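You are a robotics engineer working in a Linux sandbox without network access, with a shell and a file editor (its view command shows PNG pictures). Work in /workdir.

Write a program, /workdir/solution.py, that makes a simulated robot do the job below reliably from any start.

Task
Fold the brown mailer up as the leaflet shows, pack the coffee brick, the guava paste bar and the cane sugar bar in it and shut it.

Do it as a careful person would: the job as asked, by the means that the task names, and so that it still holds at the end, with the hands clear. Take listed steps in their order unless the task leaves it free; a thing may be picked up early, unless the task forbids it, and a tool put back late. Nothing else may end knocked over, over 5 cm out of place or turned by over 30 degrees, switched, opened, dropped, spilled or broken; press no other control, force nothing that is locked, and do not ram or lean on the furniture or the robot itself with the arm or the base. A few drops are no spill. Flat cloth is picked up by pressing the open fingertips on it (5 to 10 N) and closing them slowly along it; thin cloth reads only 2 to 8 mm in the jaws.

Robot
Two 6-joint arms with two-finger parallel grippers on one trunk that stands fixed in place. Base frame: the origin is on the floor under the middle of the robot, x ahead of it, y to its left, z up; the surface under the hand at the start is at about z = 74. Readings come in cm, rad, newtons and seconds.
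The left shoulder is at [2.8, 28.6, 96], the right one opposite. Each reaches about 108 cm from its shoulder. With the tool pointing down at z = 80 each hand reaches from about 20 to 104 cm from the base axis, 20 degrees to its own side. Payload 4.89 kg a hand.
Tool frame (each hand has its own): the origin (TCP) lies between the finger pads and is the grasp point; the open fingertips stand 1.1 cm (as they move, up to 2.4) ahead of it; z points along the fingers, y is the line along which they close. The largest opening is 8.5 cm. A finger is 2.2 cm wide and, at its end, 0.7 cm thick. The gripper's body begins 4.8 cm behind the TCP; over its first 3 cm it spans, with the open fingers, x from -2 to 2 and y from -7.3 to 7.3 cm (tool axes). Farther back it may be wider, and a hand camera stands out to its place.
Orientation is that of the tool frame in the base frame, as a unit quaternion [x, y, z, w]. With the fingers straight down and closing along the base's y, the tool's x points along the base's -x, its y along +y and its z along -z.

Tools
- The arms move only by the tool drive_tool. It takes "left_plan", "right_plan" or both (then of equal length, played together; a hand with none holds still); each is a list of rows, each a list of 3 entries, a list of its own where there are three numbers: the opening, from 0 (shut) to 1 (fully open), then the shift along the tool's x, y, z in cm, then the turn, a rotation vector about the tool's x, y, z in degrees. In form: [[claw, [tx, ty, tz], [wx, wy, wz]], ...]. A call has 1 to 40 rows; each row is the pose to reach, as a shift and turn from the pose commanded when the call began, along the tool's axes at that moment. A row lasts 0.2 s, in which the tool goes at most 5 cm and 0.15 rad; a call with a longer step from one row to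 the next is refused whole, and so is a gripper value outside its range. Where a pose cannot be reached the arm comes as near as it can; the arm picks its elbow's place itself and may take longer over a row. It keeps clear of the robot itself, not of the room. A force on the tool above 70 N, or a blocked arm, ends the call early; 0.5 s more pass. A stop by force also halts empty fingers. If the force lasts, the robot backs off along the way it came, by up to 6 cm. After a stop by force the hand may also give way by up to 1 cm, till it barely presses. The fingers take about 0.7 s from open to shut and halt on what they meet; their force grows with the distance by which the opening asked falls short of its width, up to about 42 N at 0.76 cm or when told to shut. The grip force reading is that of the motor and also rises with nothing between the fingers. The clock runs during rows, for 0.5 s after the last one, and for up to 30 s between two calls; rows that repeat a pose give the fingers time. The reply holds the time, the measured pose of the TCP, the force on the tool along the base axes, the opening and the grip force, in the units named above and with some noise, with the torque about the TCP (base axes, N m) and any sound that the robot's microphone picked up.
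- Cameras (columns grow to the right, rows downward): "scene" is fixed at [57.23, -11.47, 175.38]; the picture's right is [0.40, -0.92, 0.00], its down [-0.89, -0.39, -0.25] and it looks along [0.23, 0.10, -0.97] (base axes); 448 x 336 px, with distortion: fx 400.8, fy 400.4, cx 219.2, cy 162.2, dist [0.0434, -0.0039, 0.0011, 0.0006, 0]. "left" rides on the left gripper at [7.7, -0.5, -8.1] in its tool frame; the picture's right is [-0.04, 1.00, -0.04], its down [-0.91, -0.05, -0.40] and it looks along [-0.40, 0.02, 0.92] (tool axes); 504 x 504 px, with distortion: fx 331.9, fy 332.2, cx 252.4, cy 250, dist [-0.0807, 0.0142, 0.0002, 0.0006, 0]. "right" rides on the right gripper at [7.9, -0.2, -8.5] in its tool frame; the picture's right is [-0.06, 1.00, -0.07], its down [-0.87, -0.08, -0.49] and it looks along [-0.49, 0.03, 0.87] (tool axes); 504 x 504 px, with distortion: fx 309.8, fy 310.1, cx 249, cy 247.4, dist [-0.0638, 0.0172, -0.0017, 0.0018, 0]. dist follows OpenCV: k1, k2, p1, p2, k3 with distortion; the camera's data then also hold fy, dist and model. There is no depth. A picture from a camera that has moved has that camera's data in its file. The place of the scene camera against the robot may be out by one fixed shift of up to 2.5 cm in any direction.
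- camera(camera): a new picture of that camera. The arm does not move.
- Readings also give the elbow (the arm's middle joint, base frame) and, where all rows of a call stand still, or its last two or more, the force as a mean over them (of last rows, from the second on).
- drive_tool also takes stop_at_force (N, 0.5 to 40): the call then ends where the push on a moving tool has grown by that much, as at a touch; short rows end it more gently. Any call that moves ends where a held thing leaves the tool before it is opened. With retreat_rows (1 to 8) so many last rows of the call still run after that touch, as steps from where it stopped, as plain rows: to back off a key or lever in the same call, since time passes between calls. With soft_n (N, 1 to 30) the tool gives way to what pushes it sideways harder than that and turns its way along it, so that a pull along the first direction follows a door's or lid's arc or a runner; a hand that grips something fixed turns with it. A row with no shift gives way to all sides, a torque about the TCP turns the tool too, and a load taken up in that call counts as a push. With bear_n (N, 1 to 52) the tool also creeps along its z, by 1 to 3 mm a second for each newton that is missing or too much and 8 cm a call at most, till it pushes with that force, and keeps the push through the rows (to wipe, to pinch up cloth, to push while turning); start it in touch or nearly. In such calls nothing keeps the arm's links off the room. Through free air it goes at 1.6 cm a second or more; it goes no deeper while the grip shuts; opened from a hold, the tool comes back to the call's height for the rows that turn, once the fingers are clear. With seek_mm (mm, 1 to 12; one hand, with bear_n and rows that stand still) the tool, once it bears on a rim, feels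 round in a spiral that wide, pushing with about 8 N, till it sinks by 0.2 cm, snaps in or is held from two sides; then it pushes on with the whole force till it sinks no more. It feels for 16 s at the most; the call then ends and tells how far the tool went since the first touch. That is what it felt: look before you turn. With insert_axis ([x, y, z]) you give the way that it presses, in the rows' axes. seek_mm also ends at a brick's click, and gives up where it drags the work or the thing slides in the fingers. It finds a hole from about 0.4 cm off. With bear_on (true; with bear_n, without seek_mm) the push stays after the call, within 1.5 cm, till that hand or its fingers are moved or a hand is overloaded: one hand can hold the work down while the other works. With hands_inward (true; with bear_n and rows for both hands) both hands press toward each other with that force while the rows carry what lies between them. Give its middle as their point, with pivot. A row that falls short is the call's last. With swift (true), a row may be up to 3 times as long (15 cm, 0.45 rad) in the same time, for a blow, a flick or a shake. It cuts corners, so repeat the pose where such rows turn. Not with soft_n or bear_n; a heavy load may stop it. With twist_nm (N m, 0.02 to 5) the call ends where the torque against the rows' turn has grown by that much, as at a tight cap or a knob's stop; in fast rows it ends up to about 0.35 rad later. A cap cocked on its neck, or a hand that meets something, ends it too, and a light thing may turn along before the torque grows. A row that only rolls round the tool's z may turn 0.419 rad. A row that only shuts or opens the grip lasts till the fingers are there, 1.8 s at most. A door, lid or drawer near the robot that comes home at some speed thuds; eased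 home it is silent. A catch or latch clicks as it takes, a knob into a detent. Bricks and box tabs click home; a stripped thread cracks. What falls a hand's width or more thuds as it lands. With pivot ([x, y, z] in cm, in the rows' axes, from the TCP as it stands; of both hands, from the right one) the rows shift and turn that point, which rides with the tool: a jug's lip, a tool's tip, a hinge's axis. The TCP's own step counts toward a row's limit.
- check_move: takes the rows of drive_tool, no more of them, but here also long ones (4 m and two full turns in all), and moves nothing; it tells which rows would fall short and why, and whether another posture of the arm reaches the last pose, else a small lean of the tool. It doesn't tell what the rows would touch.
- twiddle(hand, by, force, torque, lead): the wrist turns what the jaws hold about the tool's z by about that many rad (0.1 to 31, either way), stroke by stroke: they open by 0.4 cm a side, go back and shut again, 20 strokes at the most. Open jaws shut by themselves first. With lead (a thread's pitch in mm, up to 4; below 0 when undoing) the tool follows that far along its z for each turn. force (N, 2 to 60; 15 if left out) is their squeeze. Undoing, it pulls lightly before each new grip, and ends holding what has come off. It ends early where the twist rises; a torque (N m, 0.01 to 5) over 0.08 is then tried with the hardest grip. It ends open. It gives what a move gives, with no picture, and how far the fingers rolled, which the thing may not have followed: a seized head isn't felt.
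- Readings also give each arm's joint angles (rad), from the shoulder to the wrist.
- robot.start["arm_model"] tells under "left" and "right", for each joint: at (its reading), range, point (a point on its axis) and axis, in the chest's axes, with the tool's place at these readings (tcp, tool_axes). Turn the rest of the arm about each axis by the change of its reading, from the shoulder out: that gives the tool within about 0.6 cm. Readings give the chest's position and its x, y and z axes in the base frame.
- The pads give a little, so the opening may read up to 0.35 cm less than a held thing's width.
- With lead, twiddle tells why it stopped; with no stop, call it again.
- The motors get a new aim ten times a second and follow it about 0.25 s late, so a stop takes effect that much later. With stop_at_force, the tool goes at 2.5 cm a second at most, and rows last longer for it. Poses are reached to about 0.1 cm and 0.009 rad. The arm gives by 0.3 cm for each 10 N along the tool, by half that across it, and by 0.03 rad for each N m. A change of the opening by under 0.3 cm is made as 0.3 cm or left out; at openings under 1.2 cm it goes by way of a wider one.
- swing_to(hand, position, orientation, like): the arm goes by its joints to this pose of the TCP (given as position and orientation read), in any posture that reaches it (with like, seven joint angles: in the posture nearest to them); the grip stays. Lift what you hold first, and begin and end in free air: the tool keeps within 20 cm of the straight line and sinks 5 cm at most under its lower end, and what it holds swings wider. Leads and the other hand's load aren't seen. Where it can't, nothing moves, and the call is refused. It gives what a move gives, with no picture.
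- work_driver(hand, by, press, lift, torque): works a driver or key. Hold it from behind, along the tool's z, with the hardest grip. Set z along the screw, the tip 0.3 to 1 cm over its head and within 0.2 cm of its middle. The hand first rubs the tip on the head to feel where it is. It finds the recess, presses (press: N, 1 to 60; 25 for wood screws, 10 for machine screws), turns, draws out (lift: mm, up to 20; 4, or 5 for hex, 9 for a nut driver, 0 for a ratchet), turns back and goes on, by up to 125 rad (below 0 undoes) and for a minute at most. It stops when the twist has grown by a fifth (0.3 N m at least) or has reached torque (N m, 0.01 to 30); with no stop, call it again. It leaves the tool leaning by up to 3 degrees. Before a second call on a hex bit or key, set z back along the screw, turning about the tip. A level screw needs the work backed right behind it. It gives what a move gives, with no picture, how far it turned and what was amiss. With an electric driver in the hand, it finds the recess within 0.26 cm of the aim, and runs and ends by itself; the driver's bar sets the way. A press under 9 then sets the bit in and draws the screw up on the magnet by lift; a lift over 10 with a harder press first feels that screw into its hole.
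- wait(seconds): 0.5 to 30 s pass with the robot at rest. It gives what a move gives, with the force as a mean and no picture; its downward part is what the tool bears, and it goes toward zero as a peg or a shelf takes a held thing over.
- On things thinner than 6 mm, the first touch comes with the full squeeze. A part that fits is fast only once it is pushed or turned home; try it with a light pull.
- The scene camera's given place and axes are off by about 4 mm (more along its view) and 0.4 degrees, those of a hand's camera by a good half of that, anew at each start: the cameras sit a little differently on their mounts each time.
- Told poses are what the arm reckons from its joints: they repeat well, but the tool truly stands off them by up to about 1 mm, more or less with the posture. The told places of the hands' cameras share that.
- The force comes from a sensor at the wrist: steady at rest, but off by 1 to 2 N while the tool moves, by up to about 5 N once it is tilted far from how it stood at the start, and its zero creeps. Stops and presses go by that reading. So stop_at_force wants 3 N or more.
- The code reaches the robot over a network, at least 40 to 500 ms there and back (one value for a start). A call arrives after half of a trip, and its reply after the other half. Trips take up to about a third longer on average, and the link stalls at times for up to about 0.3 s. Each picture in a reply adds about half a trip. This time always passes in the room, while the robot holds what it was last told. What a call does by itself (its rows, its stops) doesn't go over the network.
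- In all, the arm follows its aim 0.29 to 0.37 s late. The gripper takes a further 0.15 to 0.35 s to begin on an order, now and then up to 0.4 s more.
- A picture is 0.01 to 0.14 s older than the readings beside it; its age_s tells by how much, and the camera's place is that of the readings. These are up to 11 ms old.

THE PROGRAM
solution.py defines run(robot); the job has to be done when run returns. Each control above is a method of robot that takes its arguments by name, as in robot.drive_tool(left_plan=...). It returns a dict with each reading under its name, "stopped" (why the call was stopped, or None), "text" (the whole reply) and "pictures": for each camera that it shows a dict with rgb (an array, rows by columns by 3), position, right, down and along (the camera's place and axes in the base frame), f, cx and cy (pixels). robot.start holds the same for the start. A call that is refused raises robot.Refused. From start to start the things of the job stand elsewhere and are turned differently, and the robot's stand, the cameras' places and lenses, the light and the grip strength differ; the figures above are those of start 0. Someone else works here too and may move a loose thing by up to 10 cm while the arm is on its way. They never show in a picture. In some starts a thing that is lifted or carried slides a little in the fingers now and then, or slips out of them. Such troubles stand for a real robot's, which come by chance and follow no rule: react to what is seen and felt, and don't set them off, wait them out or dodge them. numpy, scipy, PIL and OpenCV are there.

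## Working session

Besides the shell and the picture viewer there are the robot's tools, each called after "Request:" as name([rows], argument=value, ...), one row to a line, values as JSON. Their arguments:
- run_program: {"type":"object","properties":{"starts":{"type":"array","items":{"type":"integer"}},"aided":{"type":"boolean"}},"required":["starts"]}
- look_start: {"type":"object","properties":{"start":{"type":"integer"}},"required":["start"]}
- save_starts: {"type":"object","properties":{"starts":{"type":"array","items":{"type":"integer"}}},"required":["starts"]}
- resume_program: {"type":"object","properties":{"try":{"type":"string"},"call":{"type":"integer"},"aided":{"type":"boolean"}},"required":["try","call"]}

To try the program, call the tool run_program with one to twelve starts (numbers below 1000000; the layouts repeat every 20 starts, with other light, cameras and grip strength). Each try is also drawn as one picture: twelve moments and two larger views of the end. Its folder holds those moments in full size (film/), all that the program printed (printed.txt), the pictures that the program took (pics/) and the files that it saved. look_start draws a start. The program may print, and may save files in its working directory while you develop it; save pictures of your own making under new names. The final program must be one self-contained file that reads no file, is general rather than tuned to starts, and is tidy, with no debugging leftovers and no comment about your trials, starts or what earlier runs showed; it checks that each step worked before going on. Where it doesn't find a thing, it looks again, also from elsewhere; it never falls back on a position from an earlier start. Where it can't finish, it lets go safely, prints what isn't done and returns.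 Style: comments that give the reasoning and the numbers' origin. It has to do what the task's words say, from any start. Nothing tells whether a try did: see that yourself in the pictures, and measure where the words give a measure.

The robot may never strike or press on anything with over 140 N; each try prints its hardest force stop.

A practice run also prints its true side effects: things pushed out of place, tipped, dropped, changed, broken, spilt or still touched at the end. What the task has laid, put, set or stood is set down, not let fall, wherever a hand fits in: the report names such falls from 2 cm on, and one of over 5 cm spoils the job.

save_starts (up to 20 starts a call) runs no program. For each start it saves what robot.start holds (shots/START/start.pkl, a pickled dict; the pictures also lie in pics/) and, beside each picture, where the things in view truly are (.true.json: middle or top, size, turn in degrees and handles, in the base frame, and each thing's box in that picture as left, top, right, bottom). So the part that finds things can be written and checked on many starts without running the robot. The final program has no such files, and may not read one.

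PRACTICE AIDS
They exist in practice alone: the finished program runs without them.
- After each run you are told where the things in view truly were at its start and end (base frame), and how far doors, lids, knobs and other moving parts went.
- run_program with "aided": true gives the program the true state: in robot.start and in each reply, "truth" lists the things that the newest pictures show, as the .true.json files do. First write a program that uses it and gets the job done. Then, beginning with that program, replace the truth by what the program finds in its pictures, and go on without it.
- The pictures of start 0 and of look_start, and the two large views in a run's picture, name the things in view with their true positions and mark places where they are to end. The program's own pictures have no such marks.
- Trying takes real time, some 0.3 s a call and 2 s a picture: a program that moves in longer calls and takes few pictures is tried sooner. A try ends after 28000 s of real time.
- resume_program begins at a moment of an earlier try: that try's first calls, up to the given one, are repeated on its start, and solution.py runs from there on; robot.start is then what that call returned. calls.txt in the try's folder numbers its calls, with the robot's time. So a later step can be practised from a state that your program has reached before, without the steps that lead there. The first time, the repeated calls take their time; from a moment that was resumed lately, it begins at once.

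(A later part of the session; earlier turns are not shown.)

```bash
cd /workdir && cat src/c_eyes.py
```

```text
# ---------------------------------------------------------------------------- the eyes

# Pictures are compared in log colour, so that exposure and colour cast drop out of
# differences: brightness, red against green, and yellow against blue. The hues count
# more, since upright card is as dark as the table and differs from it only in hue.
OPPONENTS = np.array([[1 / 3, 1 / 3, 1 / 3], [1.4, -1.4, 0], [0.5, 0.5, -1]], np.float32)
FAINT = 0.02    # a step in log colour per pixel that stands just above the wood's grain
CHANCE = 0.3    # a model edge that fits worse than this speaks against the model
# How far the told place (cm) and axes (degrees) of each camera may be out.
MOUNT_ERROR = {'scene': (1.5, 1.5, 1.5, 0.4, 0.4, 0.4), 'left': (0.2, 0.2, 0.25, 0.25, 0.25, 0.25),
               'right': (0.2, 0.2, 0.25, 0.25, 0.25, 0.25)}


def pieces(first, last):
    """A straight edge cut into pieces of up to 2 cm, each given by its two ends."""
    ends = np.linspace(first, last, int(np.linalg.norm(np.subtract(last, first)) / 2) + 2)
    return list(zip(ends, ends[1:]))


class Panel:
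    """What a camera can see of one panel, in the flat blank's coordinates."""

    def __init__(self, name):
        _, point, axis, outline = PANELS[name]
        hinges = [(point, axis)] + [panel[1:3] for panel in PANELS.values() if panel[0] == name]
        cuts, planes = [], [(0, 0, 1, -CARD), (0, 0, -1, 0)]
        for first, last in zip(outline, outline[1:] + outline[:1]):
            out = vec(last[1] - first[1], first[0] - last[0])
            planes.append(vec(*out, 0, -out @ first) / np.linalg.norm(out))
            on = [np.allclose((vec(first, last) - at) @ way[::-1], 0) for at, way in hinges]
            if on[0]:   # outside and inside of the fold; a square inner corner stands off
                self.crease = np.array([piece for z in (0, CARD * 1.25)
                                        for piece in pieces((*first, z), (*last, z))])
            elif not any(on):
                cuts += [piece for z in (0, CARD) for piece in pieces((*first, z), (*last, z))]
        self.cuts, self.planes = np.reshape(cuts, (-1, 2, 3)), np.array(planes)
        self.sides = np.sign(self.cuts[:, 0, 2:] - CARD / 2)


SEEN = {name: Panel(name) for name in PANELS}


class Shape:
    """Edge pieces, the outward normal of the face each belongs to, and the convex solids."""

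    def __init__(self, state, edges, normals, solids):
        turn, origin = rz(state['yaw']), vec(state['x'], state['y'], state['z'])
        self.edges, self.normals = edges @ turn.T + origin, normals @ turn.T
        self.middles = self.edges.mean(axis=1)
        self.firsts = np.cumsum([0] + [len(planes) for planes in solids[:-1]])
        self.planes = moved_planes(np.vstack(solids), turn, origin)

    def weights(self, eye):
        """How well each piece shows from the eye.

        A piece is hidden if the ray to it enters a solid before it leaves it again.
        The edge of a face that is turned away shows only when seen nearly edge-on.
        """
        rays = eye - self.middles
        rays /= np.linalg.norm(rays, axis=1, keepdims=True)
        heights = self.middles @ self.planes[:, :3].T + self.planes[:, 3] + 0.04
        slopes = rays @ self.planes[:, :3].T + 1e-9
        crossings = -heights / slopes
        enters = np.maximum.reduceat(np.where(slopes < 0, crossings, 0), self.firsts, axis=1)
        leaves = np.minimum.reduceat(np.where(slopes > 0, crossings, 30), self.firsts, axis=1)
        facing = np.minimum((rays * self.normals).sum(axis=1), 0)
        return (enters > leaves).all(axis=1) * (1 - facing ** 2) ** 2 * self.normals.any(axis=1)


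def moved_planes(planes, turn, shift):
    normals = planes[:, :3] @ turn.T
    return np.column_stack([normals, planes[:, 3] - normals @ shift])


def mailer_shape(state):
    placed, edges, normals, solids = frames(state), [], [], []
    for name, (parent, point, axis, _) in PANELS.items():
        panel, (turn, shift) = SEEN[name], placed[name]
        edges.append(panel.cuts @ turn.T + shift)
        normals.append(panel.sides * turn[:, 2])
        solids.append(moved_planes(panel.planes, turn, shift))
        if parent:  # a crease shows only once it is bent; no normal means no edge
            half, pivot = turn @ rot(vec(*axis, 0) * -state[name] / 2), vec(*point, CARD / 2)
            edges.append((panel.crease - pivot) @ half.T + turn @ pivot + shift)
            normals.append(np.full((len(panel.crease), 3), 1e-3 * (abs(state[name]) > 25)))
    return Shape(state, np.vstack(edges), np.vstack(normals), solids)


def robot_balls(reading, models, camera):
    """Balls (centre, radius) that cover both arms and grippers."""
    balls = []
    for name in SHOULDER:
        model, joints = models[name], []
        turn, shift = np.array(reading['chest axes']).T, vec(*reading['chest position'])
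        for axis, point, angle in zip(model['axis'], model['point'],
                                      np.subtract(reading[name + '_joint angles'], model['at'])):
            joints.append(turn @ point + shift)
            turn = turn @ rot(np.degrees(angle) * vec(*axis))
            shift = joints[-1] - turn @ point
        tcp = vec(*reading[name + '_position'])
        axes = Rotation.from_quat(reading[name + '_orientation']).as_matrix()
        gap = min(reading[name + '_finger_gap'], OPEN)
        y, z = gap / 2, ahead(gap)
        parts = [((0, 0, -10), (0, 0, -24), 4.3)] + [((8, 0, -9.5), (6, 0, -11), 2.8)] * (name != camera)
        for side in (1, -1):
            parts += [((0, side * (y + 0.4), z - 0.6), (0, side * (y + 1.1), z - 3.5), 1.3),
                      ((0, side * (y + 1.3), z - 5), (0, side * 1.3, -7.7), 2.1),
                      ((0, side * (y + 2), z - 5.3), (0, side * 5.5, -7.5), 1.5)]
        limbs = [(tcp + axes @ first, tcp + axes @ last, radius) for first, last, radius in parts]
        limbs += [(first, last, 6.5) for first, last in zip(joints[1:6], joints[2:6] + [limbs[0][1]])]
        for first, last, radius in limbs:
            count = int(1.5 * np.linalg.norm(last - first) / radius) + 2
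            balls += [(centre, radius) for centre in np.linspace(first, last, count)]
    return balls


class View:
    """One picture, freed of distortion, with the robot's own parts masked."""

    def __init__(self, name, picture, balls, mounts):
        self.name = name
        self.lens = np.array([[picture['f'], 0, picture['cx']],
                              [0, picture.get('fy', picture['f']), picture['cy']], [0, 0, 1]])
        self.place = vec(*picture['position'])
        self.axes = vec(picture['right'], picture['down'], picture['along'])
        self.size = picture['rgb'].shape[1::-1]
        maps = cv2.initUndistortRectifyMap(self.lens, vec(*picture.get('dist', [0] * 5)), None,
                                           self.lens, self.size, cv2.CV_32FC1)
        rgb = cv2.remap(np.float32(picture['rgb']), *maps, cv2.INTER_LINEAR,
                        borderMode=cv2.BORDER_REPLICATE)
        self.colour = np.log(cv2.GaussianBlur(rgb, (0, 0), 0.6) + 12) @ OPPONENTS.T
        self.robot_depth = np.full(self.colour.shape[:2], 1e3, np.float32)
        centres, radii = map(np.array, zip(*balls))
        pixels, depths = self.project(centres, mounts)
        for ball in np.argsort(-depths):
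            if depths[ball] > radii[ball]:
                cv2.circle(self.robot_depth, pixels[ball].astype(int).tolist(),
                           int(picture['f'] * radii[ball] / depths[ball]), depths[ball], -1)

    def camera(self, state):
        """The camera's place and projection matrix, with its mount's error taken out."""
        error = vec(*(state[self.name, part] for part in range(6)))
        return self.place + error[:3] @ self.axes, self.lens @ rot(error[3:]) @ self.axes

    def project(self, points, state):
        place, matrix = self.camera(state)
        image = (points - place) @ matrix.T
        return image[..., :2] / np.maximum(image[..., 2:], 0.1), image[..., 2]

    def shows(self, points, state):
        """True for points that are in the picture and not behind the robot."""
        pixels, depths = self.project(points, state)
        inside = np.clip(pixels, 4, np.subtract(self.size, 5))
        columns, rows = np.moveaxis(inside.astype(int), -1, 0)
        return (inside == pixels).all(axis=-1) & (depths > 4) & (depths < self.robot_depth[rows, columns])

    def visible(self, shape, state):
        """The pieces that show: their numbers and weights, their ends in pixels, pixels per cm."""
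        ends, depths = self.project(shape.edges, state)
        lengths = np.linalg.norm(ends[:, 1] - ends[:, 0], axis=1)
        weights = (shape.weights(self.place) * self.shows(shape.edges, state).all(axis=1)
                   * np.minimum(lengths / 10, 1))
        chosen = np.flatnonzero(weights > 0.15)
        return chosen, weights[chosen], ends[chosen], self.lens[0, 0] / depths[chosen].mean(axis=1)

    def match(self, shape, state, slack):
        """Look for the shape's edges within about slack cm of where they should be.

        Gives the pieces' numbers and weights, their normals in the picture, how well each
        was found (0 to 1), how far off it was, and the slack, the last two in pixels.
        """
        chosen, weights, ends, scales = self.visible(shape, state)
        if not len(chosen):
            return None
        along = ends[:, 1] - ends[:, 0]
        normals = along[:, ::-1] * (1, -1) / np.linalg.norm(along, axis=1, keepdims=True)
        slacks = np.clip(slack * scales, 0.7, 6)
        reach = int(2.5 * slacks.max()) + 3
        offsets = np.arange(-reach, reach + 1)
        grid = (ends[:, None, None, 0] + np.linspace(0.08, 0.92, 8)[:, None, None] * along[:, None, None]
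                + offsets[:, None] * normals[:, None, None])
        strips = cv2.remap(self.colour, np.float32(grid).reshape(len(chosen), -1, 2), None,
                           cv2.INTER_LINEAR, borderMode=cv2.BORDER_REPLICATE)
        strips = strips.reshape(*grid.shape[:3], 3)
        steps = (strips[:, :, 2:] - strips[:, :, :-2]) / 2
        # A true edge makes the same step all along the piece; grain and print do not.
        strength = np.linalg.norm(steps.mean(axis=1), axis=-1)
        scatter = steps.var(axis=1).sum(axis=-1)[:, 1:-1]
        before, peak, after = strength[:, :-2], strength[:, 1:-1], strength[:, 2:]
        places = offsets[2:-2] + np.clip((after - before) / (4 * peak - 2 * before - 2 * after + 1e-9), -1, 1)
        fits = ((peak > before) * (peak >= after) * peak / (peak + FAINT)
                * peak ** 2 / (peak ** 2 + scatter / 2 + FAINT ** 2 / 4)
                * np.exp(-(places / slacks[:, None]) ** 2 / 2))
        best = np.arange(len(chosen)), fits.argmax(axis=1)
        return chosen, weights, normals, fits[best], places[best], slacks

    def lines(self, slack):
        """For twelve directions, maps of where an edge runs that way within slack pixels."""
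        right, down = (cv2.Sobel(self.colour, -1, *order, scale=1 / 8) for order in ((1, 0), (0, 1)))
        xx, xy, yy = (cv2.GaussianBlur(cv2.transform(product, np.ones((1, 3))), (0, 0), 1.2)
                      for product in (right * right, right * down, down * down))
        ridge = np.sqrt((xx + yy) / (cv2.dilate(xx + yy, np.ones((5, 5))) + 1e-9))
        disc = cv2.getStructuringElement(cv2.MORPH_ELLIPSE, (2 * int(slack) + 1,) * 2)
        maps = []
        for angle in range(0, 180, 15):
            cos, sin = float(cosd(angle)), float(sind(angle))
            along = xx * cos ** 2 + xy * (2 * cos * sin) + yy * sin ** 2
            across = xx + yy - along
            maps.append(cv2.dilate(ridge * across / (across + 6 * along + FAINT ** 2), disc))
        return np.array(maps) - CHANCE


def score(views, build, state, slack):
    """Evidence for a state, and the share of its visible edges that the pictures bear out."""
    shape, found, shown = build(state), 0, 0
    for match in filter(None, (view.match(shape, state, slack) for view in views)):
        found, shown = found + match[1] @ match[3], shown + match[1].sum()
    return found - CHANCE * shown, found / (shown + 3)


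def fit(views, build, state, spreads, slacks):
    """Adjust the entries of state named in spreads till the edges lie on the pictures'.

    This is Gauss-Newton with a shrinking slack. Each entry is tied to its first value
    by its spread, which settles what the pictures leave open.
    """
    state, keys = dict(state), list(spreads)
    spread, moved = vec(*spreads.values()), np.zeros(len(keys))
    for slack in slacks:
        shape = build(state)
        nudges = [{**state, key: state[key] + 0.01 * spreads[key]} for key in keys]
        middles = [(shape if isinstance(key, tuple) else build(nudge)).middles
                   for key, nudge in zip(keys, nudges)]
        matrix, pull = np.eye(len(keys)), -moved
        for view in views:
            match = view.match(shape, state, slack)
            if match:
                chosen, weights, normals, fits, offsets, scatter = match
                here = view.project(shape.middles[chosen], state)[0]
                slopes = 100 * np.array([((view.project(points[chosen], nudge)[0] - here) * normals).sum(axis=1)
                                         for points, nudge in zip(middles, nudges)])
                trusted = slopes * weights * fits / scatter ** 2
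                matrix, pull = matrix + trusted @ slopes.T, pull + trusted @ offsets
        step = np.linalg.solve(matrix, pull)
        moved = moved + step
        state.update({key: state[key] + change for key, change in zip(keys, step * spread)})
    return state


def scan(views, build, state, reach, turn, step, count):
    """The best few places of a shape on a grid within reach cm and turn degrees."""
    xs, ys = np.meshgrid(sweep(-reach, reach, step), sweep(-reach, reach, step))
    shifts = np.column_stack([xs.ravel(), ys.ravel(), np.zeros(xs.size)])
    yaws = state['yaw'] + sweep(-turn, turn, 4 * step)
    origin = vec(state['x'], state['y'], state['z'])
    maps = [view.lines(0.7 * step * view.lens[0, 0] / np.linalg.norm(view.place - origin))
            for view in views]
    totals = np.zeros((len(yaws), len(shifts)), np.float32)
    for total, yaw in zip(totals, yaws):
        shape = build({**state, 'yaw': yaw})
        for view, lines in zip(views, maps):
            place, matrix = view.camera(state)
            chosen = (shape.weights(place) > 0.5) & (view.project(shape.middles, state)[1] > 4)
            right, down = np.diff(view.project(shape.edges[chosen], state)[0], axis=1)[:, 0].T
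            ways = np.round(np.degrees(np.arctan2(down, right)) / 15).astype(int) % 12
            image = (np.float32(matrix @ (shape.middles[chosen] - place).T)[:, :, None]
                     + np.float32(matrix @ shifts.T)[:, None])
            columns, rows = np.int32(image[:2] / np.maximum(image[2], 1) + 0.5)
            inside = (columns >= 0) & (columns < view.size[0]) & (rows >= 0) & (rows < view.size[1])
            pixel = inside * (rows * view.size[0] + columns)
            inside &= image[2] < view.robot_depth.ravel()[pixel]
            total += (inside * lines.reshape(12, -1)[ways[:, None], pixel]).sum(axis=0)
    found = []
    for _ in range(count):
        row, column = np.unravel_index(totals.argmax(), totals.shape)
        x, y, _ = origin + shifts[column]
        found.append({**state, 'x': x, 'y': y, 'yaw': yaws[row]})
        near = np.linalg.norm(shifts - shifts[column], axis=1) < 2.5 * step
        totals[max(row - 3, 0):row + 4, near] = -np.inf
    return found


class Eyes:
    """Keeps the mailer's place and folds up to date by fitting its edges to pictures."""

    def __init__(self, robot, arms, mailer):
        self.robot, self.arms, self.mailer = robot, arms, mailer
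        self.models = robot.start['arm_model']
        self.mounts = {(name, part): 0.0 for name in MOUNT_ERROR for part in range(6)}
        self.surveys = []

    def view(self, name):
        picture = self.robot.camera(camera=name)['pictures'][name]
        return View(name, picture, robot_balls(self.arms.reading, self.models, name), self.mounts)

    def state(self):
        x, y, z = self.mailer.origin
        return {'x': x, 'y': y, 'z': z, 'yaw': self.mailer.yaw, **self.mailer.folds, **self.mounts}

    def adopt(self, state, folds=()):
        self.mailer.origin = vec(state['x'], state['y'], state['z'])
        self.mailer.yaw = wrap(state['yaw'])
        self.mailer.folds.update({name: state[name] for name in folds})
        self.mounts = {key: state[key] for key in self.mounts}

    def find_blank(self):
        """Find the flat blank anywhere within the arms' reach, by the scene camera."""
        views = self.surveys = [self.view('scene')]
        places = scan(views, mailer_shape, {**self.state(), 'x': 68, 'y': 0}, 36, 180, 1.0, 5)
        spreads = {'x': 2, 'y': 2, 'yaw': 4, ('scene', 2): 2}
        best = max((fit(views, mailer_shape, place, spreads, (1, 0.7, 0.5, 0.3, 0.2)) for place in places),
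                   key=lambda state: score(views, mailer_shape, state, 0.25))
        self.share = score(views, mailer_shape, best, 0.25)[1]
        self.adopt({**best, **self.mounts})

    def calibrate(self, views, height_error=1.0):
        """Fit the blank's place and the errors of all camera mounts to several views."""
        self.surveys = self.surveys + views
        state = self.state()
        place = {'x': 2, 'y': 2, 'z': height_error, 'yaw': 2}
        mounts = {(name, part): error for name, errors in MOUNT_ERROR.items()
                  for part, error in enumerate(errors)}
        starts = [start for rise in (-1, 0, 1)
                  for start in scan(views, mailer_shape, {**state, 'z': state['z'] + rise}, 4, 2, 0.4, 1)]
        best = max((fit(views, mailer_shape, start, place, (0.6, 0.5, 0.4, 0.3)) for start in starts),
                   key=lambda state: score(views, mailer_shape, state, 0.3))
        shift = self.surveys[0].axes @ vec(*(best[key] - state[key] for key in 'xyz'))
        best.update({('scene', part): shift[part] for part in range(2)})
        best = fit(self.surveys, mailer_shape, best, {**place, **mounts},
                   (0.8, 0.5, 0.3, 0.3, 0.2, 0.2, 0.12, 0.12, 0.07, 0.07, 0.05, 0.05))
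        self.share = score(self.surveys, mailer_shape, best, 0.1)[1]
        self.adopt(best)

    def look(self, expected={}):
        """Update the mailer's place, and measure the folds named in expected."""
        views = [self.view(name) for name in MOUNT_ERROR]
        state = {**self.state(), **expected}
        place = {'x': 0.5, 'y': 0.5, 'yaw': 2, 'back': 3, 'front': 3}
        starts = [state] + scan(views, mailer_shape, state, 2.1, 6, 0.3, 2)
        state = max((fit(views, mailer_shape, start, place, (0.25, 0.18, 0.12)) for start in starts),
                    key=lambda state: score(views, mailer_shape, state, 0.1))
        for name in (name for name in PANELS if name in expected):
            step = 1.5 if name in ('back', 'lid') else 4
            angles = expected[name] + np.arange(-120, 120, step)
            angles = angles[(angles > (-60 if 'ear' in name else -3)) & (angles < 125)]
            state = max(({**state, name: angle} for angle in angles), key=lambda state: (
                score(views, mailer_shape, state, 0.15)[0] - min(abs(state[name] - expected[name]) / 15, 1.5)))
        spreads = {**place, 'lid': 1, 'tuck': 1, **dict.fromkeys(expected, 4)}
        state = fit(views, mailer_shape, state, spreads, (0.2, 0.14, 0.1, 0.07, 0.07))
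        self.share = score(views, mailer_shape, state, 0.1)[1]
        self.views, self.last = views, state
        self.adopt(state, expected)
```

```bash
cd /workdir && sed -n 1,380p src/d_job.py
```

```text
# ----------------------------------------------------------------------------- the job

CARRY = 4.5         # a lift by this much takes the sagging blank over the gifts


class Job:
    def __init__(self, robot):
        # Until the mailer is found, the paths use the base frame turned like a mailer.
        self.mailer = Mailer((0, 0, 74), -90)
        self.arms = Arms(robot, self.mailer)
        self.eyes = Eyes(robot, self.arms, self.mailer)
        self.folds = self.mailer.folds
        self.height_felt = False
        self.gifts, self.widths = {}, {}

    # ------------------------------------------------------------ places to wait and look

    def nearer(self, point):
        return min(self.arms.hands, key=lambda hand: np.linalg.norm(point - SHOULDER[hand.name]))

    def lead(self):
        """The hand that reaches the lid more easily, and the other one."""
        hand = min(self.arms.hands, key=lambda hand: hand.stretch(
            *hand.to_base(vec(8, TUCK_Y, 5), tool(55))))
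        return hand, hand.other

    def perch(self, hand):
        """Waypoint beside the box, clear of all flaps, from which the camera sees it.

        On the side of a skew mailer that points away it is swung toward the robot.
        """
        away = hand.frame()[0]
        swing = rz(-np.sign(away[1]) * np.degrees(np.arcsin(max(away[0], 0))))
        return swing @ vec(22, 2, 15), swing @ tool(42, 0 if away[1] > 0 else 179), 0

    def rest(self):
        """Let go of the mailer and wait on the perches."""
        for hand in self.arms.hands:
            self.release(hand)
        self.arms.go({hand: [self.perch(hand)] for hand in self.arms.hands}, 22)

    def stand_clear(self):
        """Pull both arms out of the scene camera's view of the table."""
        paths = {}
        for hand in self.arms.hands:
            self.release(hand)
            tip = hand.aim()[0]
            place = vec(38, SHOULDER[hand.name][1], self.mailer.origin[2] + 26)
            paths[hand] = [((*tip[:2], max(tip[2], 26)),),
                           (*hand.from_base(place, rz(-90) @ DOWN), OPEN)]
        self.arms.go(paths, 22)

    # ------------------------------------------------------------------ finding the blank

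    def find_blank(self):
        self.stand_clear()
        self.eyes.find_blank()
        self.gifts = {name: self.eyes.find_gift(name) for name in GIFTS}
        # Each hand looks twice, half a turn apart, which tells the error of its
        # camera's mount from the place of the blank.
        hands, views = self.arms.hands, []
        home = 0 if self.mailer.faces_robot() else 180
        for stations in ([((22, 3, 24), tool(0, home)), ((14, 3, 20), tool(10, 90))],
                         [((20, 3, 21), tool(5, home)), ((18, 3, 21), tool(20, -90))]):
            self.arms.go(dict.fromkeys(hands, stations), 22, dwell=1)
            views += [self.eyes.view(hand.name) for hand in hands]
        self.eyes.calibrate(views)
        self.rest()

    def note_height(self, hand, expected):
        """Set the table's height by a fingertip that rests on the flat card."""
        error = hand.tip()[2] - expected
        if abs(error) > 0.7:
            raise Hindered('the holding finger did not come down on flat card')
        if not self.height_felt:
            self.height_felt = True
            self.eyes.set_height(self.mailer.origin[2] + error)

    # ------------------------------------------------------------------------ the holders

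    def release(self, hand):
        leave, hand.leave = hand.leave, None
        if leave:
            leave(hand)

    def hold_base(self, hand):
        """Pin the middle of the base, with the hand clear of the rising walls.

        The press is slanted, since the arm by itself also pushes away from the robot.
        """
        y, turn, slant = ((0, rz(-4) @ tool(40, 22), 16) if self.mailer.faces_robot()
                          else (-2, rz(-10) @ tool(50, -90), -12))
        self.release(hand)
        hand.go([((13, y - 1, 14), turn, 0), ((3.5, y, 4),)], 20)
        hand.go([((1.5, y, 1.4),)], 8)
        hand.leave = self.leave_press
        hand.bear(38, slant)
        self.note_height(hand, CARD + 0.06 + standoff(turn, UP) + 0.4 * turn[2, 2])

    def hold_flap(self, hand):
        """Pin a side flap with both fingers, out of the way of the lid and its wings."""
        self.release(hand)
        hand.go([((20, 0, 10), tool(20, 90), 7.65), ((17.6, 0, 4),)], 20)
        hand.go([((17.6, 0, 1),)], 5)
        hand.leave = self.leave_press
        hand.bear(25)   # open fingers curl in from about 22 N each
        self.note_height(hand, 0.45)

    def tipping(self, holder, pivot, swing):
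        """Waypoints that roll the held mailer about a point on the table."""
        (tip, turn), pivot = holder.aim(), vec(*pivot, 0)
        free = vec(*tip[:2], holder.tip()[2])
        return [(tip, turn)] + [(pivot + rot(swing * part) @ (free - pivot), rot(swing * part) @ turn)
                                for part in np.linspace(0, 1, 8)]

    def leave_press(self, hand):
        hand.lift_off()
        tip, turn = hand.aim()
        hand.go([(tip - 12 * turn[:, 2],), self.perch(hand)], 20)

    def hold_front(self, hand, deep):
        """Grip the upright front wall and press the box lightly on the table.

        The deep grip is the firmer one; the shallow one clears a packed box.
        """
        if hand.leave:
            return
        self.release(hand.other)
        self.eyes.look()
        x, z, lean, gap = (3.5, 3.0, 15, 4.2) if deep else (2.8, 4.4, 8, 2.2)
        top = spot(self.folds, 'front', x, FRONT_END)[1]
        hand.go([((14, -11, 12), tool(lean, 90), gap), ((x + 1, -8, 9),),
                 ((x + lean / 15, top, 8),)], 20)
        hand.go([((x, -WALL_Y, z),)], 8)
        hand.leave = self.leave_front
        self.pinch_card(hand, 'front wall')
        hand.shift(-0.4 * UP)   # about 9 N, through the give of the arm
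        self.folds['front'] = 90

    def leave_front(self, hand):
        x = hand.aim()[0][0]
        hand.set_gap(2.2)
        hand.go([((x + 0.5, -WALL_Y, 8.5),), ((x + 1, -9, 9.5),), ((16, -11, 13),),
                 self.perch(hand)], 20)

    def hanging(self, twist, height):
        """Waypoint that holds the mailer up by its lid, tilted back against the base's sag."""
        return spot({'back': 90}, 'tuck', 0, 24.5) + height * UP, tool(0, twist, -height)

    def grip_lid(self, hand, twist):
        top = spot(self.folds, 'tuck', 0, 24.5)
        hand.go([(top + vec(17, 0, 7), tool(0, twist), OPEN), (top + 6 * UP,)], 22)
        hand.go([(top,), self.hanging(twist, 0)], 10)
        hand.leave = self.leave_lid
        self.pinch_card(hand, 'lid')

    def leave_lid(self, hand):
        hand.set_gap(OPEN)
        hand.shift(7 * UP)
        hand.go([((21, 0, 26), DOWN)], 22)

    def pinch_card(self, hand, what):
        hand.set_gap(0)
        if not CARD / 2 < hand.width() < CARD * 2.5:
            raise Hindered(f'the fingers did not get hold of the {what}')

    # ---------------------------------------------------------------- front and back walls

    def crease_front(self):
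        """Lift the front wall off the table by its edge and break its crease.

        No finger gets under flat card. The open fingertips stand on the table, push
        on the edge and carry it up by friction, rolling so that it cannot slip off.
        """
        holder, worker = self.lead()
        self.eyes.look()
        self.hold_base(holder)
        y = FRONT_END - 1.6
        worker.go([((16, -11, 14), DOWN, 7.2), ((6, y - 3, 9),), ((0, y, 5),), ((0, y, 2.5),)], 20)
        worker.go([((0, y, 0.3),)], 8)
        self.nestle(worker)

        def edge(angle):
            roll = min(1.5 * angle, 35)
            depth = np.interp(angle, (10, 65, 100), (0, 0.6, 1.4))
            point = spot({'front': angle}, 'front', 0, FRONT_END + depth, 0.1)
            turn = tool(pitch=roll + max(angle - 60, 0) * 0.4)
            return point + turn @ vec(0.7, 0, 0.4) + rx(roll - 14) @ vec(0, -0.4, 0), turn

        preload = worker.aim()[0] - edge(0)[0]
        angles = [0.5, 1.5, 3, 5, 7.5, *sweep(10, 90, 5), *sweep(80, 50, 10)]
        worker.go([(point + preload, turn) for point, turn in map(edge, angles)], 8)
        worker.go([((0, -13, 4.5),), ((3, -13, 10),), ((16, -11, 14),)])
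        self.rest()
        self.eyes.look({'front': 46})
        if self.folds['front'] < 35:
            raise Hindered('the front wall did not come up')

    def nestle(self, hand):
        """Feel into the corner: 3 N down on the table and 21 N against the card's edge."""
        zero = hand.force()
        for _ in range(16):
            force, tip = hand.force() - zero, hand.aim()[0]
            down = force[2]
            push = -force[1] - 0.4 * max(down, 0)   # less the friction on the table
            room = tip[2] + 0.3                     # the table may end before the card does
            if (room < 0.01 or down > 1) and down < 7 and abs(push - 21) < 3:
                return
            sink = min(np.clip((3 - down) * 0.03 + 0.1 * (down < 0.7), -0.15, 0.2), room)
            on = np.clip((21 - push) * 0.014 + 0.2 * (push < 1.5), -0.1, 0.4)
            hand.shift(vec(0, on if room < 0.01 or down > 0.7 else 0, -sink))
        raise Hindered('the fingers found no purchase on the front edge')

    def fork(self, angle, aside=(0, 0, 0), shut=0.0):
        """Waypoint with the tuck flap's side edge lying on the lower of the open fingers.

        With the lid past upright the fingers can shut and stand up behind it.
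        """
        lean, twist = (52, 0) if self.mailer.faces_robot() else (50, 179)
        turn, gap = tool(lean + (20 - lean) * shut), OPEN * (1 - shut)
        edge = spot({'back': angle}, 'tuck', 7.75, 23.4, -CARD / 2)
        tip = edge + turn @ vec(-1.1, gap / 2, 2.3) + shut * vec(-1.5, 1.65, 0) + aside
        return tip, turn @ rz(-twist), gap

    def draw_near(self, holder):
        """Slide a far blank, by its held front wall, till the other hand reaches the lid.

        The base lies 12 cm or more from the table's edge, so it may come 6.5 cm nearer.
        """
        worker, corners = holder.other, self.gift_corners()
        tip, axes = worker.to_base(*self.fork(11)[:2])

        def cost(way):
            room = Mailer(self.mailer.origin + way, self.mailer.yaw).room(corners, TUCK_Y)
            return 3 * max(0, worker.stretch(tip + way, axes) + 1) + np.linalg.norm(way) - min(room, 0)

        way = min((vec(x, y, 0) for x in sweep(0, -6.5, 0.5) for y in range(-6, 7)), key=cost)
        if worker.stretch(tip, axes) > -0.5:
            holder.shift(way @ holder.frame(), 5)
            self.mailer.origin += way

    def reach_under_lid(self, worker):
        """Get a finger under the flat lid by tipping the blank by its sprung front wall.

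        Gripped beyond its middle, the blank rests on the holder's side by its own weight.
        It rolls about the line from that side flap's corner toward that wing's corner.
        """
        holder = worker.other
        grip, turn = spot(self.folds, 'front', -4.5, -8.0), tool(8, 90, 90 - self.folds['front'])
        holder.go([((14, -12, 14), turn, 3.6), ((0, -14, 11),), (grip - 6 * turn[:, 2],)], 20)
        holder.go([(grip,)], 8)
        holder.leave = self.leave_sprung_front
        self.pinch_card(holder, 'front wall')
        self.draw_near(holder)
        tipping = self.tipping(holder, (FLAP_END, 4.55), rz(26) @ vec(0, 17, 0))
        self.arms.go({holder: tipping, worker: [self.fork(11, (12, -3, 12))]}, 20)
        worker.go([self.fork(11, (8, 0, 3)), self.fork(11, (4, 0, 0.5)), self.fork(11)], 10)
        holder.go(tipping[::-1], 5)
        self.release(holder)

    def leave_sprung_front(self, hand):
        hand.set_gap(3.6)
        tip, turn = hand.aim()
        hand.go([(tip - 6 * turn[:, 2],), ((0, -14, 11),), ((14, -12, 14),), self.perch(hand)], 20)

    def reach_under_overhang(self, worker):
        """Get a finger under a flat lid that points at the robot, beyond the table's edge.

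        Where the finger meets the table instead, the blank is pushed out that much farther.
        """
        for _ in range(3):
            self.hold_base(worker.other)
            way = [self.fork(-5, aside) for aside in ((8, 0, 16), (0, 6, 7), (0, 6, 0), (0, 0, 0))]
            worker.go(way[:2], 20)
            if not worker.go(way[2:], stop_at_force=7):
                return
            missing = worker.tip()[1] - way[3][0][1]
            worker.go([(worker.aim()[0] + vec(0, 6 - missing, 0.3),), *way[1::-1]], 10)
            self.rest()
            self.slide_blank(missing + 1)
        raise Hindered('there was no room for a finger under the lid')

    def slide_blank(self, distance):
        """Push the flat blank toward its lid, with a fingertip behind each side flap."""
        hands = self.arms.hands
        self.arms.go(dict.fromkeys(hands, [((20, -6.5, 10), tool(10, 90), 0),
                                           ((19, -6.5, 2.5),)]), 20)
        for hand in hands:
            hand.go([((19, -6.5, -0.5),)], 2, stop_at_force=3)
        self.arms.go({hand: [(hand.aim()[0] + vec(0, distance + 1, 0),)] for hand in hands}, 5)
        self.arms.go({hand: [(hand.aim()[0] + vec(0, -0.5, 1),), (hand.aim()[0] + 10 * UP,)]
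                      for hand in hands}, 10)
        self.rest()
        self.mailer.origin = self.mailer.to_base(vec(0, distance, 0))
        self.eyes.look()

    def overbend(self, hand, wall, peak, goal):
        """Press a wall on to the peak angle, where the fingertips are at the goal.

        From 138 degrees its ears meet the side flaps and have to be bent back, which
        takes some 30 N. Slanted by 20 degrees, that push slips neither on the wall nor
        the blank on the table. The ears give way slowly, so the hand eases off again.
        """
        inward, zero = (-1 if wall == 'back' else 1), hand.force()
        normal, held = frames({wall: peak})[wall][0][:, 2], 0
        for _ in range(20):
            short, (_, across, down) = (goal - hand.tip()) @ normal, hand.force() - zero
            held += short < 0.08
            if held > 2:
                return
            sink = np.clip(1.3 * short, -0.3, 0.5 if down < 36 else 0)
            steer = np.clip((tand(20) * down + inward * across) * 0.025, -0.3, 0.3)
            hand.shift(vec(0, inward * (0.5 * sink + steer), -sink), 4, dwell=4 * (down > 15))

    def raise_back(self, peak=159):
        worker, holder = self.lead()
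        if self.mailer.faces_robot():
            self.reach_under_lid(worker)
            self.eyes.look({'back': 8})
            self.hold_base(holder)
        else:
            self.reach_under_overhang(worker)
        # The fresh crease breaks only with the base pinned. For the rest of the way
        # that hand is in the lid's path, so it moves over while the lid is at rest.
        first = 11 if self.mailer.faces_robot() else 0
        worker.go([self.fork(angle) for angle in (*sweep(first, 85, 5), *sweep(78, 42, 7))])
        self.release(holder)
        self.eyes.look({'back': 42})
        if self.folds['back'] < 30:
            raise Hindered('the lid did not come up')
        self.hold_flap(holder)

        def on_wall(angle):
            return contact({'back': angle}, 'back', 0, 10.7, turn)

        # The long lever raises the wall; then the finger slides down onto the wall
        # itself, since the lid's crease would break before the ears gave way.
        turn = tool(0, 90, -15)
        slide = [contact({'back': 125, 'lid': 3}, 'lid', 4, 21, turn),
                 contact({'back': 128, 'lid': 3}, 'lid', 0, 12, turn), on_wall(134)]
        worker.go([self.fork(angle, shut=np.interp(angle, (95, 125), (0, 1)))
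                   for angle in (*sweep(45, 95, 5), *sweep(98, 125, 3))])
        worker.go(slide, 10)
        self.overbend(worker, 'back', peak, on_wall(peak)[0])
        worker.go([on_wall(150), on_wall(142), *slide[::-1],
                   *(self.fork(angle, shut=1) for angle in sweep(125, 80, 7)),
                   self.fork(80, (14, 0, 0), 1), self.perch(worker)])
        self.eyes.look({'back': 92, 'back ear+': -32, 'back ear-': -32})
        if self.folds['back'] < 78:
            raise Hindered('the back wall does not stand')

    def raise_front(self, peak=158):
        holder, worker = self.lead()

        def at(angle):
            pitch = np.interp(angle, (70, 130), (45, 8))
            return contact({'front': angle}, 'front', 0, -10.4, tool(pitch=pitch), 7.2,
                           off=1.2 * tand(max(0, 90 - pitch - angle)))

        self.rest()
        self.eyes.look({'front': self.folds['front']})
        self.hold_flap(holder)
        worker.go([((16, -11, 14), DOWN, 7.2), ((3, -16, 9), tool(pitch=35)),
                   ((0, -15, 3.2), tool(pitch=45))], 22)
        worker.go([at(angle) for angle in sweep(30, 134, 8)], 12)
        self.overbend(worker, 'front', peak, at(peak)[0])
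        worker.go([*map(at, sweep(150, 70, 10)), ((3, -13, 9),), ((16, -11, 14),),
                   self.perch(worker)], 20)
        self.rest()
        self.eyes.look({'front': 90, 'back': self.folds['back'], 'front ear+': -30, 'front ear-': -30})
        if self.folds['front'] < 74:
            raise Hindered('the front wall does not stand')

    def gift_corners(self):
        return np.vstack([gift.outline() for gift in self.gifts.values()])

    def strain(self, mailer):
        """How far the wings' sweep, the farthest move to come, would be out of reach."""
        return max(hand.stretch(mailer.to_base(vec(15 * side, 7, 12)), rz(mailer.yaw) @ tool(62 * side))
                   for hand, side in ((self.arms.right, 1), (self.arms.left, -1)))
```

```bash
cd /workdir && sed -n 381,720p src/d_job.py
```

```text
    def good_place(self):
        """The nearest place, front toward the robot, that is in reach and clear of the gifts.

        The base lies 12 cm or more from the table's edge, so it may come 3 cm nearer.
        """
        corners, first = self.gift_corners(), wrap(self.mailer.yaw + 90, 180) - 90

        def cost(place):
            return (10 * max(0, 1.5 - place.room(corners, 14)) + 2 * max(0, self.strain(place) + 1)
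                    + np.linalg.norm(place.origin - self.mailer.origin) / 4
                    + abs(place.yaw - first) / 60 + abs(place.yaw + 90) / 40)

        return min((Mailer(self.mailer.origin + (x, y, 0), yaw) for x in (-3, 0, 3)
                    for y in range(-10, 11, 2) for yaw in range(-115, -60, 5)), key=cost)

    def turn_round(self):
        """Carry the mailer by its upright lid to a place where both hands can work on it.

        It turns about the middle of its base, just high enough to pass over the gifts,
        and keeps a little to the near side because the leaflet stands behind.
        """
        self.stand_clear()
        self.eyes.look({'back': self.folds['back']})
        self.gifts = {name: self.eyes.find_gift(name) for name in GIFTS}
        place, hand = self.good_place(), self.nearer(self.mailer.origin)
        angle = wrap(place.yaw - self.mailer.yaw)
        swing = angle * hand.side
        way, near = (place.origin - self.mailer.origin) @ hand.frame(), -hand.frame()[0]
        twist = 90 if self.mailer.faces_robot() else 90 * np.sign(swing)

        def carried(part, height=CARRY):
            tip, turn = self.hanging(twist, height)
            shift = way * part + near * abs(angle) / 60 * sind(180 * part)
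            return rz(swing * part) @ tip + shift, rz(swing * part) @ turn

        self.grip_lid(hand, twist)
        hand.go([carried(0)], 6)
        stages = sweep(0, 1, 50 / max(abs(angle), 50))
        for first, last in zip(stages, stages[1:]):
            hand.go([carried(part) for part in np.linspace(first, last, 9)])
            if hand.width() < CARD / 2:
                raise Hindered('the mailer slipped from the fingers')
        hand.go([carried(1, 0)], 6)
        self.mailer.origin, self.mailer.yaw = place.origin, place.yaw
        self.rest()
        self.eyes.look({'back': 88})

    # ------------------------------------------------------------------ ears and side walls

    def fold_ear(self, worker, wall):
        """Sweep an ear far in.

        The push is low and rises a little on the way: if it tipped the ear's wall
        inward, the ear's corner would dip into the slot in the base and catch there.
        """
        self.hold_front(worker.other, deep=True)
        sign, ear = (1 if wall == 'back' else -1), wall + ' ear'

        def at(angle, aside=(0, 0, 0)):
            # At the back the hand pitches forward to pass under the lid's wing.
            turn = tool(np.interp(angle, (40, 80), (50, 45)), 0,
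                        np.interp(angle, (-20, 40), (0, 15)) * (sign > 0))
            height = np.interp(angle, (10, 55, 115, 165), (2.2, 1.1, 1.8, 1.3))
            tip = contact({'front': 90, 'back': 88, ear + '+': angle}, ear + '+', 12.7,
                          sign * (WALL_Y + height), turn)[0]
            return tip + vec(*aside) * (1, sign, 1), turn, 0

        worker.go([at(-45, (9, 2, 7)), at(-45, (3, 2, 2.5))], 20)
        worker.go([at(-45, (-1.2, 1.9, 0)), *map(at, sweep(-40, 165, 10))], 8, dwell=1)
        worker.go([*map(at, sweep(155, 60, 10)), at(60, (6, 0, 5.5)), self.perch(worker)], 20)
        self.eyes.look({worker.own(ear): 85, 'back': self.folds['back']})
        if self.folds[worker.own(ear)] < 65:
            raise Hindered(f'a {ear} did not stay in')

    def set_back(self, worker):
        """Stand the back wall at 87 degrees, where the friction of its crease keeps it.

        Further in, the wing is in the side flap's way; further out, the ear is.
        """
        if 84.5 < self.folds['back'] < 90.5:
            return
        now, goal = (spot({'back': angle}, 'tuck', 5, 24.5) for angle in (self.folds['back'], 87))
        worker.go([(now + vec(14, -3, 5), tool(35, -90), OPEN), (now + vec(3.5, 0, 5),)], 20)
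        worker.go([(now,), (goal,)], 12)
        worker.set_gap(0.5)
        worker.set_gap(6)
        worker.go([(goal + vec(3.5, 0, 5),), (goal + vec(15, -3, 5),), self.perch(worker)], 20)
        self.eyes.look({'back': 87})

    def lift_flap(self, worker):
        """Raise the outer wall and bend the rest of the flap in over it.

        The holder tips the box so that a finger gets under the flap. Pushed from
        there, the creases break from the base outward. That order matters: if the inner
        crease gives before the top one, the tab ends too high to reach its slot. So the
        finger then pushes only 2 cm beyond them, which loads the top one a third more.
        """
        holder = worker.other
        far = FLAP_END if self.folds[holder.own('outer')] < 20 else SIDE_X
        tipping = self.tipping(holder, (far, 0), vec(0, np.degrees(5.2 / (FLAP_END + far)), 0))

        def at(outer, bend, lever, twist=-90):
            lean = np.interp(outer, (25, 70), (55, 20))
            inner = min(bend / 2, 10)
            return contact({'outer+': outer, 'top+': bend - inner, 'inner+': inner}, 'inner+',
                           INNER_X + lever, -1, tool(lean, twist, 5),
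                           off=2 * tand(max(0, 90 - lean - outer - bend)))

        self.arms.go({holder: tipping,
                      worker: [((28, -1, 8), tool(55, -90, 5), 0), ((25.5, -1, 3.6),)]}, 20)
        worker.go([((23, -1, 2.7),), ((20.5, -1, 2),)], 8)
        holder.go(tipping[::-1], 8)
        worker.go([at(outer, 8, np.interp(outer, (55, 85), (4.5, 2))) for outer in sweep(20, 90, 5)]
                  + [at(90, bend, 2) for bend in sweep(12, 62, 5)], 10)
        worker.go([at(90, 62, 2 + 2.5 * part, -90 + 90 * part) for part in sweep(0, 1, 0.08)], 8)

    def roll_flap(self, worker):
        """Roll the inner wall down with one finger while the other backs the outer wall."""
        def at(bend, spread=1.0):
            top = np.interp(bend, (62, 140, 150, 180), (52, 130, 130, 60))
            point = spot({'outer+': 90, 'top+': top, 'inner+': bend - top}, 'inner+',
                         INNER_X + 4.5, -1, -CARD / 2)
            lean = np.interp(bend, (90, 170), (20, 0))
            gap = spread * min(6, (9.5 - point[0]) / cosd(lean) + max(0, 90 - bend) / 20)
            return point + ry(lean) @ vec(gap / 2, 0, 0), tool(lean, 0, 5), gap

        worker.go([at(62, spread) for spread in sweep(0, 1, 0.12)], 5)
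        worker.go([at(bend) for bend in (*sweep(62, 150, 3.5), *sweep(152, 180, 1.5))], 5)
        worker.set_gap(0.25)
        pinched = worker.width()
        worker.set_gap(3.4)
        worker.go([((9, -1.3, 8.5),)], 10)
        if not 0.6 < pinched < 1.3:     # three layers of card
            raise Hindered('the side wall did not close up double')

    def seat_tab(self, worker):
        """Press on the inner side of the double wall's top till the tab clicks home."""
        worker.set_gap(0)
        worker.go([((8.3, -1, 7.3), tool(pitch=5))], 10)
        zero = worker.force()
        worker.go([((8.3, -1, 5.7),)], 1.5)
        height, push = worker.tip()[2], (worker.force() - zero)[2]
        worker.go([((8.3, -1, 7),), ((9, -1, 9.5),)], 6)
        worker.go([((15, -2, 12),), self.perch(worker)], 20)
        return height, push

    def fold_side(self, worker):
        self.hold_front(worker.other, deep=True)
        self.eyes.look({'back': self.folds['back']})
        self.set_back(worker)
        clicks = self.arms.clicks
        self.lift_flap(worker)
        self.roll_flap(worker)
        self.seat_tab(worker)
        for panel, angle in (('outer', 90), ('top', 95), ('inner', 85),
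                             ('front ear', 90), ('back ear', 90)):
            self.folds[worker.own(panel)] = angle
        self.folds['back'] = 89
        self.eyes.look()
        if self.arms.clicks == clicks:
            raise Hindered('the tab did not click into its slot')

    # ---------------------------------------------------------------------------- packing

    def pick(self, name, height):
        """Lift a gift by its long sides, the fingertips at the given height on them."""
        self.stand_clear()
        gift = self.eyes.find_gift(name)
        hand = self.nearer(gift.foot)

        def grasp():
            outward = gift.foot - SHOULDER[hand.name]
            bearing = np.degrees(np.arctan2(outward[1], outward[0]))
            heading = rz(bearing + wrap(gift.yaw - bearing, 180) - 90)
            # The camera stands out by 8 cm: turn it away from the lid and its wings.
            x, y, _ = self.mailer.from_base(gift.foot - 8 * heading[:, 1])
            if np.hypot(max(abs(x) - 13.8, 0), y - WALL_Y) < 3.8:
                heading = heading @ rz(180)
            # A far gift is reached by pitching the wrist toward the arm.
            for pitch in range(6, 31, 3):
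                if hand.stretch(gift.foot + 4 * UP, heading @ tool(pitch=pitch)) < 0:
                    break
            return (*hand.from_base(gift.foot, heading @ tool(pitch=pitch)), pitch)

        foot, turn, pitch = grasp()
        hand.go([(foot + 26 * UP, turn), (foot - 11 * turn[:, 2],)], 22, dwell=1)
        gift = self.eyes.check_gift(hand, gift)
        foot, turn, pitch = grasp()
        hand.go([(foot + 3 * UP, turn, min(gift.width + 2.2, OPEN))], 12)
        hand.go([(foot + height * UP,)], stop_at_force=6)
        hand.set_gap(gift.width - 0.6)
        hand.go([(foot + 3 * UP,)], 8)
        if abs(hand.width() - gift.width) > 0.45:
            raise Hindered(f'the fingers did not get hold of the {name}')
        return hand, pitch

    def pack(self, name, end):
        """Lay a gift on the box's floor, at the end given by its sign or in the middle."""
        height = 0.6 if end else 0.8
        hand, pitch = self.pick(name, height)
        width = self.widths[end] = hand.width()
        end *= hand.side
        slope = ry(-20 * end)
        if end:
            goal = vec(end * (7.0 - width), 0.35, 0.4) + slope @ vec(end * width / 2, 0, height)
        else:
            goal = vec(hand.side * (self.widths[-1] - self.widths[1]) / 2, 0.35, 2.2)
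        tip = hand.aim()[0]
        hand.go([((*tip[:2], 4),), ((max(tip[0], 25), min(tip[1], 22), 4),),
                 ((25, -1, 4), tool(pitch=pitch))], 18)
        self.eyes.look()
        hand.go([((19, -2, 9.5),), ((end * 2, 0, 9.5), slope @ tool(pitch=pitch)),
                 (goal + slope @ UP * 2,)], 14)
        hand.go([(goal,)], stop_at_force=5)
        hand.set_gap(width + 0.5)
        hand.go([((end * 2, -0.5, 9),), ((20, -3, 12), DOWN)])
        self.eyes.look()

    # ---------------------------------------------------------------------------- the lid

    def fold_tuck(self, worker):
        """Break the tuck flap's crease by gripping the flap and tipping it forward."""
        self.hold_front(worker.other, deep=False)
        turn = tool(35, -90)

        def at(angle, back=0.0):
            return (spot({'back': 89.5, 'tuck': angle}, 'tuck', 5, 24)
                    - back * rx(angle) @ turn[:, 2], rx(angle) @ turn)

        worker.go([(at(0, 8)[0] + vec(10, -2, 0), turn, 6), at(0, 6)], 20)
        worker.go([at(0)], 12)
        self.pinch_card(worker, 'tuck flap')
        # Beyond 85 degrees the wrist would come down on the table.
        worker.go([at(angle) for angle in sweep(5, 85, 5)])
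        worker.go([at(angle) for angle in sweep(80, 40, 5)])
        worker.set_gap(3.4)
        worker.go([at(40, 7), ((22, -3, 20),), self.perch(worker)], 20)
        self.eyes.look({'tuck': 40})
        if self.folds['tuck'] < 25:
            raise Hindered('the tuck flap did not stay bent')

    def fold_wing(self, worker):
        """Sweep a wing right round onto the lid, so that it stays a little past square."""
        self.hold_front(worker.other, deep=False)

        def at(angle, aside=(0, 0, 0), lid=0):
            part = np.interp(angle, (90, 170), (0, 1))
            turn = rx(15 * part) @ rz(-20 * part) @ tool(62)
            tip = contact({'back': 89.5, 'lid': lid, 'wing+': angle}, 'wing+', 12.3, 16.8, turn)[0]
            return tip + aside, turn, 0

        worker.go([at(-25, (7, 0, 2))], 20)
        worker.go([*map(at, sweep(-25, 175, 10)), at(175, lid=-4)], 10, dwell=10)
        worker.go([*map(at, sweep(165, 70, 10)), at(70, (10, -2, 2)), self.perch(worker)], 20)
        self.eyes.look({worker.own('wing'): 95})
        if self.folds[worker.own('wing')] < 85:
            raise Hindered('a wing did not stay in')

    def shut_lid(self, worker):
        """Fold the lid down with the tuck flap kept in, then press it home.

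        The open jaws straddle the corner between the two: one finger holds the flap
        in at 118 degrees, so that its edge passes inside the front wall, while the
        other drives the lid.
        """
        holder = worker.other
        self.release(holder)
        self.eyes.look()
        holder.go([((16, -1, 11), tool(22, 90), 5.1), ((9.75, -1, 7.7),)], 12)
        holder.leave = self.leave_press
        holder.bear(22)

        def straddle(lid, tuck, gap=None):
            folds = {'back': 89.5, 'lid': lid, 'tuck': tuck}
            pitch = np.interp(lid, (0, 68), (-15, 15))
            across, out = rx(pitch)[:, 1], -frames(folds)['lid'][0][:, 2]
            point = spot(folds, 'tuck', 2, TUCK_Y + np.interp(lid, (20, 60), (4, 3)), -CARD / 2)
            if gap is None:
                gap = (spot(folds, 'lid', 0, 20, -CARD / 2) - point) @ out / (across @ out)
            return point + across * gap / 2, tool(20, 90, pitch), gap

        tip, turn, gap = straddle(0, 40, 5.5)
        worker.go([((20, 0, 26), turn, gap), (tip + 5 * UP,)], 20)
        worker.go([straddle(0, tuck, 5.9 - tuck / 100) for tuck in sweep(40, 118, 4)], 6)
        worker.go([straddle(lid, np.interp(lid, (54, 66), (118, 110)))
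                   for lid in sweep(0, 66, 2)], 6)

        def on_lid(lid, gap):
            point = spot({'back': 89.5, 'lid': lid}, 'lid', 2, LID_Y + 5.2 + (lid - 66) / 8,
                         -CARD / 2)
            return point - rx(15)[:, 1] * gap / 2, None, gap

        # The front wall now holds the flap, so the front finger opens past that wall.
        worker.go([on_lid(66, gap) for gap in sweep(worker.gap, OPEN, 0.5)]
                  + [on_lid(lid, OPEN) for lid in sweep(68, 86, 2)], 6)
        worker.shift(-2 * UP, 2, stop_at_force=8)
        worker.shift(3 * UP, 4)
        worker.go([((10, -4, 14),), self.perch(worker)], 20)
        self.rest()
        self.eyes.look({'lid': 91, 'tuck': 89})
        if self.folds['lid'] < 86:
            raise Hindered('the lid did not stay shut')

    # ------------------------------------------------------------------------- the order

    def steps(self):
        left, right = self.arms.hands
        yield self.find_blank,
        if self.mailer.faces_robot():
            yield self.crease_front,
        yield self.raise_back,
        if not self.mailer.faces_robot() or self.strain(self.mailer) > 2:
            yield self.turn_round,
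        if self.folds['front'] < 25:
            yield self.crease_front,
        yield self.raise_front,
        for hand in (right, left):
            yield self.fold_ear, hand, 'back'
            yield self.fold_ear, hand, 'front'
        yield self.fold_side, left
        yield self.fold_side, right
        yield self.pack, 'coffee brick', -1
        yield self.pack, 'guava paste bar', 1
        yield self.pack, 'cane sugar bar', 0
        yield self.rest,
        near, far = self.lead()
        yield self.fold_tuck, far
        yield self.fold_wing, far
        yield self.fold_wing, near
        yield self.shut_lid, near


def run(robot):
    job = Job(robot)
    for step, *arguments in job.steps():
        step(*arguments)
```

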